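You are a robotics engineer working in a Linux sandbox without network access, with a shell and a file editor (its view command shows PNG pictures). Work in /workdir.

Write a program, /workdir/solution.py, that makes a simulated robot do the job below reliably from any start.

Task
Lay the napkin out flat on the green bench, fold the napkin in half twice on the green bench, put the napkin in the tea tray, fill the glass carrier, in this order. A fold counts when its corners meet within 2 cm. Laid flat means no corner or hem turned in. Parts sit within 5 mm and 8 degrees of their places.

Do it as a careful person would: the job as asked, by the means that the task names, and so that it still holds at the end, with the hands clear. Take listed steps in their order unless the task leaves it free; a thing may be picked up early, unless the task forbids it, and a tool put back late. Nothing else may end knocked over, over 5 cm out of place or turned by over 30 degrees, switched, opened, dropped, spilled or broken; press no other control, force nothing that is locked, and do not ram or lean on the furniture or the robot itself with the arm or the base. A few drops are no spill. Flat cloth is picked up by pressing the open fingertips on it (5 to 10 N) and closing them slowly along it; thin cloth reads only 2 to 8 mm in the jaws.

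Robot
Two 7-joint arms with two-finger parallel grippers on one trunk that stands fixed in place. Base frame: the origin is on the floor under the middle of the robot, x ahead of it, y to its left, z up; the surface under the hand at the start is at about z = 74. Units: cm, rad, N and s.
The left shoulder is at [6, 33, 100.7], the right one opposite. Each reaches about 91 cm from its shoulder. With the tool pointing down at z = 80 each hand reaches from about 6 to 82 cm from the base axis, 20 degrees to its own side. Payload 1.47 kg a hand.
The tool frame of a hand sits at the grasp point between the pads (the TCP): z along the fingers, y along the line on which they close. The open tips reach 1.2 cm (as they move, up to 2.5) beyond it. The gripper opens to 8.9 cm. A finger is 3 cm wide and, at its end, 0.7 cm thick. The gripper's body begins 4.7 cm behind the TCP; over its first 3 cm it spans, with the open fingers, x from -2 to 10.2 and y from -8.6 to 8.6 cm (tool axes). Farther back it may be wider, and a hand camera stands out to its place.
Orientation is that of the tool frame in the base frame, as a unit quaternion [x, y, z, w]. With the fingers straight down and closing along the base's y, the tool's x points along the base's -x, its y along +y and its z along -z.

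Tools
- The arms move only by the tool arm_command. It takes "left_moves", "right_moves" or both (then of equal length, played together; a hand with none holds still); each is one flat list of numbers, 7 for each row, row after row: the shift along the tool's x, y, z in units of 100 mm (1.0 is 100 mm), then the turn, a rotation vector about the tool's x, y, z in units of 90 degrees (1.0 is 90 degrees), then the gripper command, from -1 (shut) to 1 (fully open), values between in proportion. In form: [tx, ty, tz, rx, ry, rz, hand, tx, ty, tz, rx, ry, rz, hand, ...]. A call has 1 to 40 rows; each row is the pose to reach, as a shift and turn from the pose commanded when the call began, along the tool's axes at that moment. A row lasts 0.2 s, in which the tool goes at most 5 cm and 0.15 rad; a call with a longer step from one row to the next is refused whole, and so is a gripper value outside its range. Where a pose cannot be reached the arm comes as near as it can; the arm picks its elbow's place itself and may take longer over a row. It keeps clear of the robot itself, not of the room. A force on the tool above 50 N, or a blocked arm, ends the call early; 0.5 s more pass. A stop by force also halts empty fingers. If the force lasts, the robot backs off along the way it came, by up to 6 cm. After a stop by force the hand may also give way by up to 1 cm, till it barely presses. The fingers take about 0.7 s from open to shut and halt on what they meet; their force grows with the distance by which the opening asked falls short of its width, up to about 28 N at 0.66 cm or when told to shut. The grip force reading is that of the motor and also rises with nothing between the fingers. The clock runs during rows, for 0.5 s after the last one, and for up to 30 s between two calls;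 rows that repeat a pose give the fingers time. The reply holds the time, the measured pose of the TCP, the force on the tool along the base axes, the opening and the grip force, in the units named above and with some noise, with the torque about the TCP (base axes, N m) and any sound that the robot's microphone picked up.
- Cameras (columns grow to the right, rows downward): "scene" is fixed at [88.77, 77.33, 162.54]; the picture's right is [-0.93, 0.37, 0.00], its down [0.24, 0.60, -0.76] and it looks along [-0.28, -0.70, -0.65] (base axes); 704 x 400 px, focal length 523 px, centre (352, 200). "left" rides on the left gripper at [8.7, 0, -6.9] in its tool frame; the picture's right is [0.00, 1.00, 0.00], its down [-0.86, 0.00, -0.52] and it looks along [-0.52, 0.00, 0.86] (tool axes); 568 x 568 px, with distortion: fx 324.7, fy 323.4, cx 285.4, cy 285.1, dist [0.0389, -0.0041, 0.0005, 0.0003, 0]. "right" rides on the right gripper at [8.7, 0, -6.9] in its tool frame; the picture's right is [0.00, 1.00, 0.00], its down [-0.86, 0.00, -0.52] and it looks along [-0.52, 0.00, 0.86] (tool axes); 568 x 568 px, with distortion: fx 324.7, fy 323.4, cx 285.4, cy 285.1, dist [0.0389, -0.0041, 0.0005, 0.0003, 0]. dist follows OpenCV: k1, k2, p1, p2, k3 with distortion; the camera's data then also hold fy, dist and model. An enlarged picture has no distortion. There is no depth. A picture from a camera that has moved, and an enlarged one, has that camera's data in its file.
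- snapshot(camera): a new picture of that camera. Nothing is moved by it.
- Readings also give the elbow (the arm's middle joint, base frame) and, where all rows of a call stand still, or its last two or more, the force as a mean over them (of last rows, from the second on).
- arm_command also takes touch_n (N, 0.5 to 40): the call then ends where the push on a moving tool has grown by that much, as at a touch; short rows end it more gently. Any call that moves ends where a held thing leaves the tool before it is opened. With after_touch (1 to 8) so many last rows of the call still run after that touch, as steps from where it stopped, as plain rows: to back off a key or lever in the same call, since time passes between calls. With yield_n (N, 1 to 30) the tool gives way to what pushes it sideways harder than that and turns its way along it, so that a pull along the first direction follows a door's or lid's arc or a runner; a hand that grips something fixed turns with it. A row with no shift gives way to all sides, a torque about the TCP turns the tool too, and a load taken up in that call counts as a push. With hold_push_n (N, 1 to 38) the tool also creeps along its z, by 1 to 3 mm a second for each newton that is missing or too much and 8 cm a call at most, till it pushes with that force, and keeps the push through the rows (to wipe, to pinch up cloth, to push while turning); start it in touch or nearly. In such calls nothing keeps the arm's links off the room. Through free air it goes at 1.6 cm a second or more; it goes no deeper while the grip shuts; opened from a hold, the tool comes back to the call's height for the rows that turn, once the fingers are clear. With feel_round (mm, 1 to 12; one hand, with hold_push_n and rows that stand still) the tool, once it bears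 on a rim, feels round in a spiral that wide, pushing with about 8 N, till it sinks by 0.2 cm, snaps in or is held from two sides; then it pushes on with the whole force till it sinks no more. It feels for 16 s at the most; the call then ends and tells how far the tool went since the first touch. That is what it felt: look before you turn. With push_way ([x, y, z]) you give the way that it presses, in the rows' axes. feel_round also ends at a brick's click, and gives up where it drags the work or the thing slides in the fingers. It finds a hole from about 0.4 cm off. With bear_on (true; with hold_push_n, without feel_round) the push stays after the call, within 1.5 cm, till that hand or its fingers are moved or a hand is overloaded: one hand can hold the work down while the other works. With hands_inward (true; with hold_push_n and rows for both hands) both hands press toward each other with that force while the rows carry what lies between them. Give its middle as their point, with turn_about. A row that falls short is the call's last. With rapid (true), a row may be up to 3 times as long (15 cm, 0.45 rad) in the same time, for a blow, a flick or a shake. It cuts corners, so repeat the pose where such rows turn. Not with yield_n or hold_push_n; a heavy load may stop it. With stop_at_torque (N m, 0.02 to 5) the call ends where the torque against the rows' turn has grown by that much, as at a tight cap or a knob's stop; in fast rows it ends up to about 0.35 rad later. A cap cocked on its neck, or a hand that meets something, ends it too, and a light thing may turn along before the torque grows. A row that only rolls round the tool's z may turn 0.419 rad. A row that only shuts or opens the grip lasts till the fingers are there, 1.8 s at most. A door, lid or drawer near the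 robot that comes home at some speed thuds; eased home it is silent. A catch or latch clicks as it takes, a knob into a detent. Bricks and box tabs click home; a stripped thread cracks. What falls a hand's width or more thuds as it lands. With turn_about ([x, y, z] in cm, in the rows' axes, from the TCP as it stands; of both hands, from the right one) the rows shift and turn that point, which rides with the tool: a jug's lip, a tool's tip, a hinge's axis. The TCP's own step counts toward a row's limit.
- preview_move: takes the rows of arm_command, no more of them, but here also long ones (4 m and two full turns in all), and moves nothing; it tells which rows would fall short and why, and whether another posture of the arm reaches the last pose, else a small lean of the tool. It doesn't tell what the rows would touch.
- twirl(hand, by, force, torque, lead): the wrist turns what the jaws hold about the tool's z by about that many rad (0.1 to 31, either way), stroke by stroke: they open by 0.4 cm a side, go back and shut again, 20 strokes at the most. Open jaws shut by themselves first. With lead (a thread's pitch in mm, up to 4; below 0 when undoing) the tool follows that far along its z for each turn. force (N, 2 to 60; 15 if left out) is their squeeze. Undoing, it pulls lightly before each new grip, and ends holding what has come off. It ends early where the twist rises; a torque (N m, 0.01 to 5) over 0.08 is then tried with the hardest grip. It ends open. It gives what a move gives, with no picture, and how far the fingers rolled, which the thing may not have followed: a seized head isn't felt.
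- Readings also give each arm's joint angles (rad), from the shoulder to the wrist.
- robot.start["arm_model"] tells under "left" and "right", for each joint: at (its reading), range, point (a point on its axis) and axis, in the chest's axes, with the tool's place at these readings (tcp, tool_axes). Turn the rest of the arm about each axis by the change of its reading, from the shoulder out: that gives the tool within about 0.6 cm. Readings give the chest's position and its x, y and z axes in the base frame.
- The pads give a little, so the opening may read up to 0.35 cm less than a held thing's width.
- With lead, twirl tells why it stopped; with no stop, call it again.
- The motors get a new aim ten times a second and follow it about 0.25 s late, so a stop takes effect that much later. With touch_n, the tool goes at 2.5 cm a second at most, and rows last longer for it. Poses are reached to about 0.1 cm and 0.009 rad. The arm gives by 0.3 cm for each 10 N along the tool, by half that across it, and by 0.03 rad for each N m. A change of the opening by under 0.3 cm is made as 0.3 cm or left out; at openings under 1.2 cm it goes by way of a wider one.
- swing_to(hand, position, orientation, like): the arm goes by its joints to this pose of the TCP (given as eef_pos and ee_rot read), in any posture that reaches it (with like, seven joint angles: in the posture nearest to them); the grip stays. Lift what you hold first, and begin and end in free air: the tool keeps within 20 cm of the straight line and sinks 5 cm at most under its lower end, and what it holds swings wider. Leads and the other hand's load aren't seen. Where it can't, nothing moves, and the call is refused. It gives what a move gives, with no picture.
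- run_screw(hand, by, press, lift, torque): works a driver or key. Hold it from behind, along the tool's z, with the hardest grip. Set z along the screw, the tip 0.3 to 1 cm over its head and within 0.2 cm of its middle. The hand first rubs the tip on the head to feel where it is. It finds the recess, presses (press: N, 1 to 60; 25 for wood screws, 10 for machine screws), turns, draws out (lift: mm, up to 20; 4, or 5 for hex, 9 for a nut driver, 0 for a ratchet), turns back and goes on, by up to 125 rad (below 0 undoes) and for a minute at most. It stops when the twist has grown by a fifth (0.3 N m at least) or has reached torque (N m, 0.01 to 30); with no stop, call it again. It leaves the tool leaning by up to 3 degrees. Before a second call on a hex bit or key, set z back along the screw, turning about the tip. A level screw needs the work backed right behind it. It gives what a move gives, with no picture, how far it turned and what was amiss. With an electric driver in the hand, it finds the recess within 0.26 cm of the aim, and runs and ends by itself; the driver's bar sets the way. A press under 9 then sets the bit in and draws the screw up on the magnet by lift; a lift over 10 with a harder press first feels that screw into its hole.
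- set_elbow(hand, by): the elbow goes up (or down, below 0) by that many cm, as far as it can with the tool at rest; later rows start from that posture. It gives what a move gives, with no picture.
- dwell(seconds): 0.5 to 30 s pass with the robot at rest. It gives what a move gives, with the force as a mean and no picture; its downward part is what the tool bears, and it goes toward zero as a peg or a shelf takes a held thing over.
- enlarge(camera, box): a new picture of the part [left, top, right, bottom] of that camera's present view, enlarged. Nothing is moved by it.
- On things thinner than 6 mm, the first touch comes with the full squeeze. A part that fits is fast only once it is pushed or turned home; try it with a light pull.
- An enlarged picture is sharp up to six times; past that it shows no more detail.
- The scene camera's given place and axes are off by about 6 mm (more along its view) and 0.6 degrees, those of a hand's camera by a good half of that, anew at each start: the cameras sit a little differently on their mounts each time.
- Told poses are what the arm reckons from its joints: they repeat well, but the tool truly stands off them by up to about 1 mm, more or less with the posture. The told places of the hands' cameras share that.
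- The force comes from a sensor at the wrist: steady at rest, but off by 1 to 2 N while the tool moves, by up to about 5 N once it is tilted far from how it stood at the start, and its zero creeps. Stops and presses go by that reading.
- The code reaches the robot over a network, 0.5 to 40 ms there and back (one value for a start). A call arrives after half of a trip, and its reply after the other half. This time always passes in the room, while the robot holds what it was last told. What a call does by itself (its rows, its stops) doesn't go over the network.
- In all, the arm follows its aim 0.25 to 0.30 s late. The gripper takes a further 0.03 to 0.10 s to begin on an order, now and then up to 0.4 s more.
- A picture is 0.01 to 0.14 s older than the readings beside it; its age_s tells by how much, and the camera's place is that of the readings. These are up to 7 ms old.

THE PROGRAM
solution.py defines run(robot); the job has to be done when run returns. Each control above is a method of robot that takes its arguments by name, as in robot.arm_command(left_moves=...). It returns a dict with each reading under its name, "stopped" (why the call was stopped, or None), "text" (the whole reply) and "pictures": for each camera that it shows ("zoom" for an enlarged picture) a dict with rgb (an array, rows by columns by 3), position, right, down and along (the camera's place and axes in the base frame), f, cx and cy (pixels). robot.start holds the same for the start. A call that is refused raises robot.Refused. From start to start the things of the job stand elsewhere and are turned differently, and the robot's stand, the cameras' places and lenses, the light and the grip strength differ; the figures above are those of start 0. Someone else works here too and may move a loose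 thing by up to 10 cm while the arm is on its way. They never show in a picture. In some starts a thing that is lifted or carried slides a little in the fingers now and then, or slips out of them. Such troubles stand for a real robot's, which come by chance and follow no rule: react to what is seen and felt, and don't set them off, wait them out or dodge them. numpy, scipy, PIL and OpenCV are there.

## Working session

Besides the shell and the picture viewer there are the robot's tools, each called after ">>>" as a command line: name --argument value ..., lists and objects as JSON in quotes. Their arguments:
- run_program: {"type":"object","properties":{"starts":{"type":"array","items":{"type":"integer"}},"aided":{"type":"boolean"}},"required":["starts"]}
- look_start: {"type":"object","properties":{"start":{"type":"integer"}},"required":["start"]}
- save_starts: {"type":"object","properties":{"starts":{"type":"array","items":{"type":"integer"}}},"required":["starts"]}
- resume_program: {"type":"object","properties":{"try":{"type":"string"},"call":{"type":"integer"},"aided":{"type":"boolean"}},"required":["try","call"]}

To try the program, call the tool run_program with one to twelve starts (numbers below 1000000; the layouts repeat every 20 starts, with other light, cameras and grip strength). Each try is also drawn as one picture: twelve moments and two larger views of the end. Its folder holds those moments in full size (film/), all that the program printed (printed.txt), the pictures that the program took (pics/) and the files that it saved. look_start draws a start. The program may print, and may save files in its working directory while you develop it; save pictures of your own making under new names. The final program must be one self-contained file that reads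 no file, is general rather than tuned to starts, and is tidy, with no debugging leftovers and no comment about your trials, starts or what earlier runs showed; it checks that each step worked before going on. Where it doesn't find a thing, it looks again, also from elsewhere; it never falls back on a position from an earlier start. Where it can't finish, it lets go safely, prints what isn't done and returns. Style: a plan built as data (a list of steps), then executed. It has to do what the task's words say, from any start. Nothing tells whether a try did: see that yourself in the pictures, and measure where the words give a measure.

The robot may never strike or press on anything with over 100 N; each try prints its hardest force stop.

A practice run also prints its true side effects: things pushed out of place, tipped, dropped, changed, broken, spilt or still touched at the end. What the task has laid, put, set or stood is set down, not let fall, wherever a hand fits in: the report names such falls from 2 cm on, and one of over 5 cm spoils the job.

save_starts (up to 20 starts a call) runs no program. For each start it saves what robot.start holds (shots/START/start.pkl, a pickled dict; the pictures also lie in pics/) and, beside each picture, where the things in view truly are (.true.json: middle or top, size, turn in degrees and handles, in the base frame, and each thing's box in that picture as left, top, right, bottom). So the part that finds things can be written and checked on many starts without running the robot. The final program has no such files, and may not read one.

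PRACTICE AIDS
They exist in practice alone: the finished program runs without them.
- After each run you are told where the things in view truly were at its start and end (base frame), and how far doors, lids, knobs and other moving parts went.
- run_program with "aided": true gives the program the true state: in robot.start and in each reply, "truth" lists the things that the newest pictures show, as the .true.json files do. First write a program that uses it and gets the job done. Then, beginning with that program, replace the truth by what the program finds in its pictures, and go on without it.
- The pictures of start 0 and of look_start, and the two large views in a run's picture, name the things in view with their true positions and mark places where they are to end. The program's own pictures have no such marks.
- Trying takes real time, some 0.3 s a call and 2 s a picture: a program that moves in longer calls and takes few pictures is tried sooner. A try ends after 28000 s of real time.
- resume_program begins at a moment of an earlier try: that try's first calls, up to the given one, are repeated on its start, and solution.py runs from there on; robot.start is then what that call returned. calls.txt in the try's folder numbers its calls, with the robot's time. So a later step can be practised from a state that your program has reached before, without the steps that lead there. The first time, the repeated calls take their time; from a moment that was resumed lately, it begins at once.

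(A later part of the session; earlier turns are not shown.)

```bash
cd /workdir && cat parts/p6_bench.py parts/p7_pinch.py
```

```text
# ---------------------------------------------------------------- what stands where
class Bench:
    """Finds the things on the bench and remembers where they were last seen."""

    def __init__(self, arms):
        self.arms = arms
        self.napkin = self.tray = self.carrier = None
        self.glasses = []           # those that stand on the bench
        self.filled = set()         # the rings of the carrier that hold one
        self.front = 0.0            # x of the bench's front edge

    def posts(self, without=None):
        """Everything that a hand must keep clear of, as upright cylinders."""
        posts = [(*glass, GLASS_RADIUS, GLASS_RIM) for glass in self.glasses if glass is not without]
        posts += [(*ring, FLOOR_RADIUS, RING_HEIGHT + WIRE) for ring in ring_places(self.carrier)]
        posts += [(*ring_places(self.carrier)[ring], GLASS_RADIUS, GLASS_RIM + SEAT) for ring in self.filled]
        posts.append((*self.carrier[:2], 1.5, HANDLE_TOP - 0.3))
        corners = square(self.tray[:2], self.tray[2], TRAY_HALF - 0.4)
        for a, b in zip(corners, np.roll(corners, 1, 0)):
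            posts += [(*point, 0.55, TRAY_RIM) for point in np.linspace(a, b, 26)[1:-1]]
        return np.array(posts)

    def surface(self, xy):
        """The height of what lies under a place."""
        return TRAY_FLOOR if square_distance(xy, self.tray[:2], self.tray[2], TRAY_HALF) < 0 else BENCH

    def view_pose(self, hand, centre, height, yaw):
        """The pose, if any, that has the camera this high over a place and the fingers beside it."""
        for tilt in (16, 22, 10, 4):
            pose = Pose(0, 0, 0, yaw, *(-tilt * unit(yaw)))
            eye = at_height(centre + 0.01 * height * (tilt - 16) * unit(yaw), BENCH + height)
            pose = Pose(*(eye - pose.axes @ CAMERA), yaw, *pose.lean)
            if within_reach(hand, pose):
                return pose
        return None

    def view(self, hand, centre, height, yaws):
        """Look down on a place, from the first of the yaws that the arm reaches, else from nearer."""
        arms, other = self.arms, HANDS[hand == "left"]
        if not arms.holds(other) and norm(arms.pose(other).xy - centre) < 28:
            arms.park(other)
        for back, yaw in itertools.product(range(0, 30, 3), yaws):
            pose = self.view_pose(hand, centre - back * unit(bearing(hand, centre)), height, yaw)
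            if pose is None or arms.holds(other) and gap_between({hand: pose, other: arms.pose(other)}) < 6:
                continue
            if arms.travel({hand: pose.but(grip=0.0) if arms.holds(hand) else pose}):
                return arms.look(hand)
        raise Failure("no view of the bench could be reached")

    def handy_yaws(self, hand, yaws=(90, 180, 270)):
        return sorted(yaws, key=lambda yaw: abs(yaw - self.arms.pose(hand).yaw))

    def survey(self):
        """Find everything from several sides, and from that the errors of the hands' cameras."""
        scene = View(self.arms.robot.start["pictures"]["scene"])
        middle = np.array([50.0, -15.0])
        cloth = Cloth(Map(scene, middle, 45, BENCH + 2, cell=0.25))
        self.napkin = cloth.centre if cloth.found else middle
        tray, carrier = find_tray(scene, middle, 70), find_carrier(scene, middle, 45)
        tray = self.napkin - (0, 30) if tray is None else tray[:2]
        carrier = self.napkin + (0, 30) if carrier is None else carrier[:2]
        trace("scene", self.napkin, tray, carrier)  # DBG
        self.arms.aside["right"] = tray[1] - 4
        beside = np.array([(self.front_in(scene, self.napkin) + carrier[0]) / 2, carrier[1]])
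        tour = [("left", beside, 36, 45), ("left", carrier, 24, 150), ("left", beside, 36, 260)]
        turns = self.handy_yaws("right", (70, 270))
        tour += [("right", tray, 42, turns[0]), ("right", (tray + self.napkin) / 2, 30, 180),
                 ("right", self.napkin + (0, 6), 45, turns[1])]
        search = [("left", np.array([x, y]), 45, 180) for x, y in ((33, 15), (33, 0), (58, 20), (58, 0))]
        search += [("right", np.array([x, y]), 45, 180) for x, y in ((45, -55), (58, -35), (45, -15))]
        views = []
        for count, (hand, centre, height, yaw) in enumerate(tour + search, 1):
            views.append((hand, self.view(hand, centre, height, [yaw, 180])))
            if count >= len(tour) and self.take_stock(views):
                return
        raise Failure("the tray, the carrier or the glasses were not found")

    def take_stock(self, views):
        """Calibrate the cameras on these views and note what they show. True if nothing is missing."""
        self.arms.mounts = calibrate([(hand, view, landmarks(view, view.place[:2])) for hand, view in views])
        views = [View(view.picture, self.arms.mounts[hand]) for hand, view in views]
        trays, carriers = ([pose for view in views if (pose := find(view, view.place[:2], 35)) is not None]
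                           for find in (find_tray, find_carrier))
        if not trays or not carriers:
            return False
        if any(norm(pose[:2] - poses[0][:2]) > 2 for poses in (trays, carriers) for pose in poses):
            raise Moved("things were moved while they were looked at")
        self.tray = trays[0]
        self.note_carrier(carriers[0])
        seen = np.reshape([glass for view in views for glass in find_glasses(view, view.place[:2], 35)
                           if norm(glass - ring_places(self.carrier)).min() > 4.5], (-1, 2))
        self.glasses = []
        for glass in seen:
            same = seen[norm(seen - glass) < 1]
            if len(same) > 1 and all(norm(glass - known) > 4 for known in self.glasses):
                self.glasses.append(same.mean(0))
        self.front = min(self.front_in(view, view.place[:2]) for view in views)
        trace("stock", self.arms.mounts, "rms %.3f" % calibrate.rms, self.tray, self.carrier, self.glasses, self.front)  # DBG
        return len(self.glasses) + len(self.filled) >= 4

    def front_in(self, view, near):
        """The least x at which a view shows the green bench."""
        chart = Map(view, near, 40, cell=0.5)
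        green = ndimage.binary_opening(bare_bench(chart), iterations=2)
        return chart.grid[largest_patch(green, green)][:, 0].min(initial=near[0])

    def note_carrier(self, pose):
        """Note the carrier's pose, with its rings numbered as before. Returns whether it has stayed put."""
        old = pose if self.carrier is None else self.carrier
        self.carrier = np.array([*pose[:2], old[2] + wrap(pose[2] - old[2], 90)])
        return norm(ring_places(self.carrier) - ring_places(old)).max() < 2

    def shows_change(self, view):
        """Whether a view shows the tray, the carrier or a glass away from where it was noted."""
        near, known = view.place[:2], np.vstack([*self.glasses, ring_places(self.carrier)])
        # Seen aslant, the foot of a glass can pass for its mouth.
        shifts = [norm(glass - known).min() - 0.2 * norm(glass - near) for glass in find_glasses(view, near, 35)]
        shifts += [norm(pose[:2] - old[:2]) for pose, old in ((find_tray(view, near), self.tray),
                   (find_carrier(view, near, 35), self.carrier)) if pose is not None]
        if max(shifts, default=0) > 0.8: trace("   check", np.array(shifts), find_tray(view, near), self.tray, [t.get("centre") for t in truth("tea tray")])  # DBG
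        return max(shifts, default=0.0) > 1.5

    def see_napkin(self, hand="right", whole=True, height=45.0, z=BENCH + 0.2):
        """The napkin as seen from above, whole if it can be."""
        best = None
        for attempt, shift in enumerate([(0, 0), (0, 0), (8, 0), (-8, 0), (0, -20), (0, 20)]):
            order = np.roll(self.handy_yaws(hand), -attempt)
            view = self.view(hand, self.napkin + shift, height + 3 * min(attempt, 2), order)
            if self.shows_change(view):
                raise Moved("something on the bench has been moved")
            cloth = Cloth(Map(view, view.place[:2], 40, z, cell=0.2))
            if cloth.found:
                self.napkin = (cloth.outline.min(0) + cloth.outline.max(0)) / 2
                cloth = Cloth(Map(view, self.napkin, 28, z), self.front + 1.5)
                trace_cloth(cloth)  # DBG
                if cloth.found and (cloth.whole or not whole):
                    return cloth
                if cloth.found and best is not None:
                    return max(best, cloth, key=lambda seen: seen.area)
                best = cloth if cloth.found else None
        raise Failure("the napkin was not found")

    def see_both_ways(self, height=42.0, z=BENCH + 0.2):
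        """The napkin from above with the hand turned two opposite ways, so that the camera's errors cancel."""
        views = [self.view("right", self.napkin, height, [yaw]) for yaw in self.handy_yaws("right", (90, 270))]
        cloths = [Cloth(Map(view, self.napkin, 26, z), self.front + 1.5) for view in views]
        if not all(cloth.found for cloth in cloths):
            raise Failure("the napkin is no longer where it lay")
        for cloth in cloths: trace_cloth(cloth, "both")  # DBG
        return cloths

    def free_spot(self):
        """The centre and turn at which the flat napkin has most room and is well in reach."""
        posts = self.posts()
        nearest = max(32.0, self.front + 3.0) + NAPKIN / 2
        margins = posts[:, 2] + 0.8 * (posts[:, 3] > TRAY_RIM)

        def merit(spot):
            room = (square_distance(posts[:, :2], spot[:2], spot[2], NAPKIN / 2) - margins).min()
            return min(room, 2 + 0.2 * (room - 2)) - 0.1 * (spot[0] - nearest) - 0.04 * abs(spot[2])

        spots = itertools.product(nearest + np.arange(0, 4, 1.5),
                                  np.arange(self.tray[1] + 24, self.tray[1] + 48, 0.25), range(-10, 11, 2))
        spot = max(map(np.array, spots), key=merit)
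        return spot[:2], spot[2]


# ---------------------------------------------------------------- pinching cloth
PINCH = 4.5                         # opening of the jaws for a pinch beside a corner
SPREAD = 0.6                        # the jaws open this much wider to draw the pleat flat again
ALONG, INSIDE = 3.25, 1.6           # the middle of that pinch: along one hem, and in from it


@dataclass
class Hold:
    """How a hand takes the napkin: its pose with the open fingertips on the cloth."""
    pose: Pose
    cost: float = 0.0
    tip: Tip = None
    way: float = None       # heading of the finger that moves; None if both close on the middle

    def outward(self, pose):
        """The way in which the moving finger opens when the hand is at a pose."""
        return np.zeros(2) if self.way is None else unit(self.way + pose.yaw - self.pose.yaw)

    def with_jaws(self, pose, grip):
        """A pose with the jaws opened or shut."""
        return pose.but(xy=pose.xy + self.outward(pose) * (grip - pose.grip) / 2, grip=grip)

    def carried_to(self, pose):
        """The hold after the shut hand has carried it to a pose."""
        turn, pose = pose.yaw - self.pose.yaw, self.with_jaws(pose, self.pose.grip)
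        tip = replace(self.tip, xy=pose.tip[:2] + turned(self.tip.xy - self.pose.tip[:2], turn),
                      hems=tuple(hem + turn for hem in self.tip.hems))
        return Hold(pose, 0.0, tip, self.way + turn)


class Fingers:
    """Pinches pleats in the napkin, and lets them go again."""

    def __init__(self, arms, bench):
        self.arms, self.bench = arms, bench

    def pressing(self, hand, xy, yaw, grip):
        """The most upright hold, if any, with both fingertips on the bench or in the tray and room for the hand."""
        posts, holds, tray = self.bench.posts(), [], self.bench.tray
        fingers = xy + np.linspace(-0.5, 0.5, 5)[:, None] * (grip + 1.4) * unit(yaw + 90)
        outside = square_distance(fingers, tray[:2], tray[2], TRAY_HALF)
        if outside.min() < 0 and outside.max() > -1:
            return None
        yaw = bearing(hand, xy) + (yaw - bearing(hand, xy)) % 360
        for lean in (0, 7, -7, 14, -14, 21, -21, 28, -28, 35, -35, 42, -42):
            pose = Pose(0, 0, 0, yaw, *(lean * unit(yaw)), grip).over(0, self.bench.surface(xy)).tip_at(xy)
            ends = [pose.but(xy=pose.xy + side * grip / 2 * unit(yaw + 90)) for side in (1, -1)]
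            if len(holds) < 3 and all(within_reach(hand, end) for end in ends + [pose.over(6)]):
                room = clearance(pose, posts)
                holds.append(Hold(pose, abs(lean) / 20 + 2 * max(0.0, 1.0 - room) if room > 0.25 else np.inf))
        best = min(holds, key=lambda hold: hold.cost, default=None)
        return best if best and np.isfinite(best.cost) else None

    def options(self, hand, tip):
        """The ways for a hand to pinch a tip, with the jaws closing along one of its hems."""
        holds = []
        for side, turn in itertools.product((0, 1), (90, 270)):
            xy, way = tip.pinch_place(side), tip.hems[side] + 180
            hold = self.pressing(hand, xy, way + turn, PINCH)
            if hold:
                cost = hold.cost + abs(hold.pose.yaw - 150) / 400 + 2 * tip.cramped[side]
                holds.append(Hold(hold.pose, cost, tip, way))
        return holds

    def aim(self, hand, hold):
        """The hold corrected by a close look, or None if the cloth is no longer there."""
        cloth = Cloth(Map(self.arms.look(hand), hold.tip.xy, 12, BENCH + 0.2, cell=0.06))
        trace_cloth(cloth, "aim", [hold.tip.xy, hold.pose.tip[:2]])  # DBG
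        if not cloth.found:
            return None
        tips = [tip for tip in cloth.tips() if tip.is_corner
                and norm(tip.xy - hold.tip.xy) < (2.5 if tip.match > 0.9 else 1.2)]
        places = np.array([tip.xy for tip in tips]) if tips else cloth.outline
        shift = places[norm(places - hold.tip.xy).argmin()] - hold.tip.xy
        trace("   aim", hand, shift, [round(t.match, 2) for t in tips])  # DBG
        if norm(shift) > 2.5:
            return None
        if not tips:        # an edge that stands off the bench shows aside
            shift = shift * (0.0 if hold.tip.is_corner else 0.5)
        aimed = replace(hold, tip=replace(hold.tip, xy=hold.tip.xy + shift),
                        pose=hold.pose.but(xy=hold.pose.xy + shift))
        return aimed if clearance(aimed.pose, self.bench.posts()) > 0.15 else hold

    def approach(self, holds):
        """Bring the hands over their holds."""
        return self.arms.travel({hand: hold.pose.over(5.5) for hand, hold in holds.items()})

    def pinch(self, holds, push=7.0):
        """Press the fingertips on the cloth, close them and lift a little. Returns the holds that took."""
        arms = self.arms
        if not arms.move({hand: hold.pose.raised(1.4) for hand, hold in holds.items()},
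                         {**{hand: hold.pose.raised(0.05) for hand, hold in holds.items()}, "step": 0.5}):
            down = {hand: arms.pose(hand) for hand in holds}
            shut = {hand: holds[hand].with_jaws(pose, 0.0) for hand, pose in down.items()}
            arms.move({**down, "rows": 3}, {**shut, "rows": 4}, hold_push_n=push)
        arms.move({hand: arms.pose(hand).raised(2.5) for hand in holds}, step=1.5)
        trace("   lifted", [arms.width(h) for h in holds])  # DBG
        return self.still_held(holds)

    def still_held(self, holds):
        return {hand: hold for hand, hold in holds.items() if self.arms.holds(hand)}

    def iron(self, holds, pull=0.0):
        """Press the pleats on the bench and open the fingers on them, which draws them flat; then pull."""
        arms = self.arms
        arms.move({hand: arms.pose(hand).over(0.1, self.bench.surface(arms.pose(hand).tip[:2])) for hand in holds},
                  step=0.8)
        down = {hand: arms.pose(hand) for hand in holds}
        spread = {hand: hold.with_jaws(down[hand], hold.pose.grip + SPREAD).but(z=down[hand].z - 0.25)
                  for hand, hold in holds.items()}
        pulled = {hand: pose.but(xy=pose.xy + pull * holds[hand].outward(pose)) for hand, pose in spread.items()}
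        arms.move({**down, "rows": 2}, {**spread, "rows": 4}, {**pulled, "step": 0.9}, hold_push_n=4)
        trace("   ironed", [(arms.pose(h).z, arms.force(h)) for h in holds])  # DBG
        arms.move({hand: arms.pose(hand).over(5) for hand in holds}, step=2.0)

    def give_up(self):
        """Lower whatever cloth is still held as far as there is room, and let it go."""
        arms, posts, low = self.arms, self.bench.posts(), {}
        for hand in filter(arms.holds, HANDS):
            pose = arms.pose(hand)
            low[hand] = next((pose.over(height) for height in (1, 3, 6, 10, 15)
                              if clearance(pose.over(height).but(grip=3), posts) > 1), pose)
        if low:
            arms.move(low, step=3.0)
            arms.move({**{hand: arms.pose(hand).but(grip=3.0) for hand in low}, "rows": 2})
```

```bash
cd /workdir && cat parts/p8_napkin.py
```

```text
# ---------------------------------------------------------------- laying the napkin out
BACK = 0.7          # a hand lands this far inward, so that the cloth outside its fingers is not turned under


@dataclass
class Lay:
    """A way to lay the napkin down: the holds, the heading of the drag and the hands' yaws in it."""
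    holds: dict
    cost: float
    by_hem: bool = False    # whether the holds are the two ends of one hem
    way: float = None
    yaws: dict = None


def are_neighbours(a, b):
    """Whether two tips look like the two ends of one hem."""
    return (a.missing is not None and b.missing is not None
            or a.is_corner and b.is_corner and sum(a.stripes + b.stripes) % 2 == 1
            and 20 < norm(a.xy - b.xy) < NAPKIN + 2.5)


def shared_hem(tip, other):
    """Which hem of a corner leads to its neighbour: by the stripes, or else by the way that it points."""
    if tip.missing is None and sum(tip.stripes) == 1:
        return tip.stripes.index(sum(other.stripes) // 2)
    return min((0, 1), key=lambda side: abs(wrap(heading(other.xy - tip.xy) - tip.hems[side])))


class Spreader:
    """Lifts the napkin by the best corners in sight and drags it down onto the bench, till it lies flat."""

    def __init__(self, arms, bench):
        self.arms, self.bench, self.fingers = arms, bench, Fingers(arms, bench)
        self.held = {}              # the holds that hands still have
        self.failed = []            # where a pinch came to nothing
        self.used = []              # where the hands let go after the last lay by a hem
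        self.repeats = 0            # how often in a row that hem was used
        self.flings = 0             # how often the napkin was laid down since it was last let go
        self.centre, self.turn = None, 0.0

    def lay_flat(self):
        self.held = {}
        for _ in range(EXP["tries"]):
            free = "left" if "right" in self.held else "right"
            cloth = self.bench.see_napkin(free, whole=not self.held)
            if not self.held and cloth.is_flat():
                return
            if DBG["t"] > EXP["until"]: break  # DBG
            self.centre, self.turn = self.bench.free_spot()
            dump_state(self, cloth)  # DBG
            lay = self.choose(cloth)
            if self.held and self.flings < EXP["flings"] and not (lay and lay.by_hem):
                self.lay_by_one()
            elif lay and self.flings < 7 and all(lay.holds.get(hand) is self.held[hand] for hand in self.held):
                self.take_and_lay(lay)
            elif self.held:
                self.let_go(self.held)
            else:
                raise Failure("no part of the napkin is in reach")
        raise Failure("the napkin did not come to lie flat")

    def let_go(self, hands, pull=0.0):
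        self.fingers.iron({hand: self.held.pop(hand) for hand in list(hands)}, pull)
        self.flings *= bool(self.held)

    def note_holds(self):
        self.held = {hand: hold.carried_to(self.arms.pose(hand))
                     for hand, hold in self.fingers.still_held(self.held).items()}

    def take_and_lay(self, lay):
        new = {hand: hold for hand, hold in lay.holds.items() if hand not in self.held}
        self.repeats = self.repeats + 1 if self.is_used(lay.holds) else 1
        reached = self.fingers.approach(new)
        aimed = {hand: self.fingers.aim(hand, hold) if reached else None for hand, hold in new.items()}
        if None not in aimed.values():
            self.held.update(self.fingers.pinch(aimed))
        self.note_holds()
        self.failed += [hold.pose.xy for hand, hold in new.items() if hand not in self.held
                        and (aimed[hand] is None or None not in aimed.values())]
        if len(self.held) == len(lay.holds):
            self.failed, self.used = [], []
            if len(lay.holds) == 1 or not self.lay_by_two(replace(lay, holds=self.held)) and self.held:
                self.lay_by_one()
            self.bench.napkin = self.centre

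    def is_used(self, holds):
        return all(any(norm(hold.tip.xy - place) < 9 for place in self.used) for hold in holds.values())

    def pairs(self, cloth):
        """Pairs of tips to lift the napkin by, each with a price; a tip and None for one hand."""
        own = [hold.tip for hold in self.held.values()]
        tips = own + [tip for tip in cloth.tips() if all(norm(tip.xy - other.xy) > 9 for other in own)]
        if cloth.area > 0.72 * NAPKIN ** 2:
            corners = [next((tip for tip in own if norm(tip.xy - corner.xy) < 7), corner)
                       for corner in cloth.corners()]
            for a, b in zip(corners, np.roll(corners, 1)):
                alike = a.is_corner and b.is_corner and sum(a.stripes + b.stripes) % 2 == 0
                if are_neighbours(a, b):
                    yield a.doubt + b.doubt + 2 * alike + max(0.0, 32 - norm(a.xy - b.xy)) / 2, a, b
        for a, b in itertools.product([tip for tip in tips if tip.is_corner or tip in own], tips + cloth.edges()):
            apart = norm(a.xy - b.xy)
            if are_neighbours(a, b):
                yield 2 + a.doubt + b.doubt + max(0.0, 32 - apart) / 3, a, b
            elif 25 < apart < 48:
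                yield 16 + a.doubt + b.doubt / 2 + max(0.0, 36 - apart) / 3 + b.opening / 30, a, b
        for tip in [] if own else tips + cloth.edges():
            yield 30 + (tip.doubt if tip.is_corner else 20 - norm(tip.xy - cloth.centre) / 3), tip, None

    def choose(self, cloth):
        """The cheapest lay that the arms can do, or None."""
        best = Lay({}, np.inf)
        for price, a, b in sorted(self.pairs(cloth), key=lambda pair: pair[0]):
            for ends in ((a, b), (b, a)):
                tips = {hand: tip for hand, tip in zip(HANDS, ends) if tip is not None}
                kept = {hand: hold for hand, hold in self.held.items() if tips[hand] is hold.tip}
                cost = price + 4 * ("right" not in tips) + 5 * (len(kept) < len(self.held))
                if b is not None:
                    swing = abs(wrap(heading(ends[0].xy - ends[1].xy) - 90))
                    cost += swing / 60 if swing < 150 else np.inf
                if cost >= best.cost:
                    continue
                options = [[kept[hand]] if hand in kept else self.fingers.options(hand, tip)
                           for hand, tip in tips.items()]
                lays = [self.priced(dict(zip(tips, holds)), cost, cloth) for holds in itertools.product(*options)]
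                for lay in sorted(lays, key=lambda lay: lay.cost):
                    if lay.cost < best.cost and (b is None or self.path(lay)):
                        best = lay
        if best.holds: trace("holds", best.cost, best.way, "hem" if best.by_hem else "any", {h: (k.tip.xy, round(k.tip.match, 2), k.tip.stripes, k.pose.numbers[3:6].round(), round(k.way)) for h, k in best.holds.items()}, best.yaws)  # DBG
        return best if best.holds else None

    def priced(self, holds, cost, cloth):
        """The lay that goes with some holds. Jaws that close across the hem would crease all of it."""
        cost += sum(hold.cost + sum(3 for place in self.failed if norm(hold.pose.xy - place) < 2)
                    for hold in holds.values()) + 1.5 * self.repeats * self.is_used(holds)
        if len(holds) == 1:
            return Lay(holds, cost)
        left, right = (holds[hand].tip for hand in HANDS)
        across, by_hem = 90 + wrap(heading(left.xy - right.xy) - 90), are_neighbours(left, right)
        inward = (cloth.centre - left.xy) @ unit(across - 90) > 0
        if by_hem and shared_hem(left, right) != shared_hem(right, left):
            inward = shared_hem(left, right) == 0
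        way, yaws = self.turn + 180 * inward, {}
        for hand, tip, other, side in zip(HANDS, (left, right), (right, left), (1, -1)):
            turn = self.turn + 90 - across
            if by_hem:      # the corner's own hem turns into the line between the hands
                turn += wrap(heading(other.xy - tip.xy) - tip.hems[shared_hem(tip, other)])
            wanted = holds[hand].pose.yaw + turn
            limits = bearing(hand, self.centre + 13 * side * unit(self.turn + 90)) + np.array([42, 318])
            yaws[hand] = float(np.clip(wanted, *limits))
            cost += (abs(wanted - yaws[hand]) + abs(wrap(yaws[hand] - self.turn, 180))) / 30 + abs(turn) / 300
        return Lay(holds, cost, by_hem, way, yaws)

    def path(self, lay, span=None):
        """The stops that lift the napkin by two holds and those that lay it down; None if there is no way."""
        holds, way, line = lay.holds, lay.way, self.turn + 90
        shut = {hand: hold.with_jaws(hold.pose, 0.0) for hand, hold in holds.items()}
        left, right = (shut[hand].tip[:2] for hand in HANDS)
        span = span or float(np.clip(norm(left - right) - 1.0, 20.0, 28.0))
        outside = np.array([turned(holds[hand].tip.xy - shut[hand].tip[:2], lay.yaws[hand] - shut[hand].yaw)
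                            for hand in HANDS]) * lay.by_hem
        ahead, aside = np.clip(outside @ unit(way), 1.5, 4.0), -outside.mean(0) @ unit(line)
        length = 30.0 - ahead.mean() if lay.by_hem else 30.0
        offsets = {hand: side * span / 2 * unit(line) + (ahead.mean() - gap) * unit(way)
                   for hand, side, gap in zip(HANDS, (1, -1), ahead)}

        def poses(middle, height, turn=0.0, yaws=lay.yaws):
            return {hand: tips_pose(hand, middle + turned(offset, turn), height, yaws[hand])
                    for hand, offset in offsets.items()}

        for shift in sorted(np.arange(-3, 5, 0.5), key=abs):
            end = self.centre + (NAPKIN / 2 - ahead.mean()) * unit(way) + (aside - shift) * unit(line)
            landing = {hand: self.landing(hand, holds[hand], end + offsets[hand], lay.yaws[hand]) for hand in holds}
            if None not in landing.values():
                break
        else:
            return None
        run = next((run for run in range(40, 26, -1) if (end - run * unit(way))[0] > 24 and all(
            within_reach(*entry) for entry in poses(end - run * unit(way), length + 3).items())), None)
        if run is None:
            return None
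        rise = [{hand: leant_to_reach(hand, pose.over(12)) for hand, pose in shut.items()}]
        for share in (0.33, 0.66, 1):
            rise.append(poses(between((left + right) / 2, self.centre + aside * unit(line), share),
                              min(length + 5, between(18, 1.6 * length, share)),
                              (1 - share) * wrap(heading(left - right) - line),
                              {hand: between(shut[hand].yaw, lay.yaws[hand], share) for hand in holds}))
        # The hanging napkin is swung outward and drawn back fast, so that its lower hem lands trailing.
        swing = ((run, length + 3, max(2, round((run - 14) / 8.5))), (run - 11, length + 2, 1),
                 (0.6 * run - 1, length - 9, 1), (0.2 * run + 5, 12, 1))
        down = [{**poses(end - rest * unit(way), height), "rows": rows, "step": 14.8}
                for rest, height, rows in swing]
        landed = {hand: pose.over(0.6).but(xy=pose.xy - BACK * holds[hand].outward(pose))
                  for hand, pose in landing.items()}
        down += [{**{hand: pose.over(4) for hand, pose in landing.items()}, "step": 2.5}, {**landed, "step": 1.2}]
        opened = {hand: hold.pose for hand, hold in holds.items()}
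        if min(gap_between(stop) for stop in [opened, shut, *rise, down[0], landed]) < 2.0:
            return None
        self.run = run  # DBG
        return rise, down

    def landing(self, hand, hold, xy, yaw):
        """The pose, if any, in which a shut hand can press its pleat on the bench at xy and open."""
        opened = hold.with_jaws(Pose(*xy, 0, yaw, grip=0.0), hold.pose.grip + SPREAD)
        room = self.fingers.pressing(hand, opened.xy, yaw, opened.grip)
        fits = room and abs(room.pose.yaw - yaw) < 1 and self.bench.surface(xy) == BENCH
        return hold.with_jaws(room.pose, 0.0) if fits else None

    def lay_by_two(self, lay):
        """Let the napkin hang from both hands, draw it taut and drag it down. False if that went wrong."""
        arms, line = self.arms, unit(self.turn + 90)
        path = self.path(lay)
        done = path is not None and not arms.move(*path[0]) and all(map(arms.holds, HANDS))
        if done:
            arms.move({hand: arms.pose(hand).but(xy=arms.pose(hand).xy + 7 * side * line)
                       for hand, side in zip(HANDS, (1, -1))}, step=1.0, touch_n=2.5)
            taut = (arms.pose("left").tip - arms.pose("right").tip)[:2] @ line
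            trace("   taut", taut, "run", self.run, [arms.width(h) for h in HANDS])  # DBG
            trace_truth("   hung")  # DBG
            rise, down = self.path(lay, float(np.clip(taut - 0.8, 20.0, 31.0))) or path
            done = not arms.move(rise[-1], *down, fast=True) and all(map(arms.holds, HANDS))
            trace_truth("   laid %s" % [arms.pose(h).tip[:2].round(1) for h in HANDS])  # DBG
        self.note_holds()
        if done and lay.by_hem:
            self.used = [hold.tip.xy for hold in self.held.values()]
            self.let_go(HANDS, BACK + 0.8)
        elif done:
            best = max(HANDS, key=lambda hand: self.held[hand].tip.match)
            self.flings += 2
            self.let_go([hand for hand in HANDS if hand != best or not self.held[best].tip.is_corner])
        elif len(self.held) == 2:
            self.fingers.give_up()
            self.held = {}
        return done

    def lay_by_one(self):
        """Let the napkin hang from one hand and drag it down slantwise, for the other hand to take."""
        (hand, hold), = self.held.items()
        arms, side = self.arms, SIDE[hand]
        other, length = HANDS[hand == "left"], 43.5
        way = self.turn + 180 - side * (28 if hand == "right" else 12)
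        end = self.centre + 13.5 * unit(self.turn + 180) + side * (11 if hand == "right" else 6) * unit(self.turn + 90)
        yaw = hold.pose.yaw + wrap(way - hold.tip.outward + (0, 70, -70)[self.flings % 3])
        yaw = np.clip(yaw, *(bearing(hand, end) + np.array([50, 310])))
        self.flings += 1
        run = next((run for run in range(54, 30, -1)
                    if within_reach(hand, tips_pose(hand, end - run * unit(way), length + 1.5, yaw))), 30)
        arms.park(other)
        start = arms.pose(hand)
        stopped = arms.move({hand: leant_to_reach(hand, start.but(z=start.z + 12))},
                            {hand: tips_pose(hand, self.centre, length + 4, yaw)}, step=7.0, fast=True)
        down = [{hand: tips_pose(hand, end - rest * unit(way), height, yaw), "step": step} for rest, height, step
                in ((run, length + 1.5, 11), (run / 2 + 2, length / 2 + 3, 11), (6, 6, 11), (0, 4, 2.5))]
        stopped = stopped or arms.move(*down, fast=True)
        trace_truth("   kite %s run %d" % (self.flings, run))  # DBG
        self.note_holds()
        if stopped:
            self.fingers.give_up()
            self.held = {}
```

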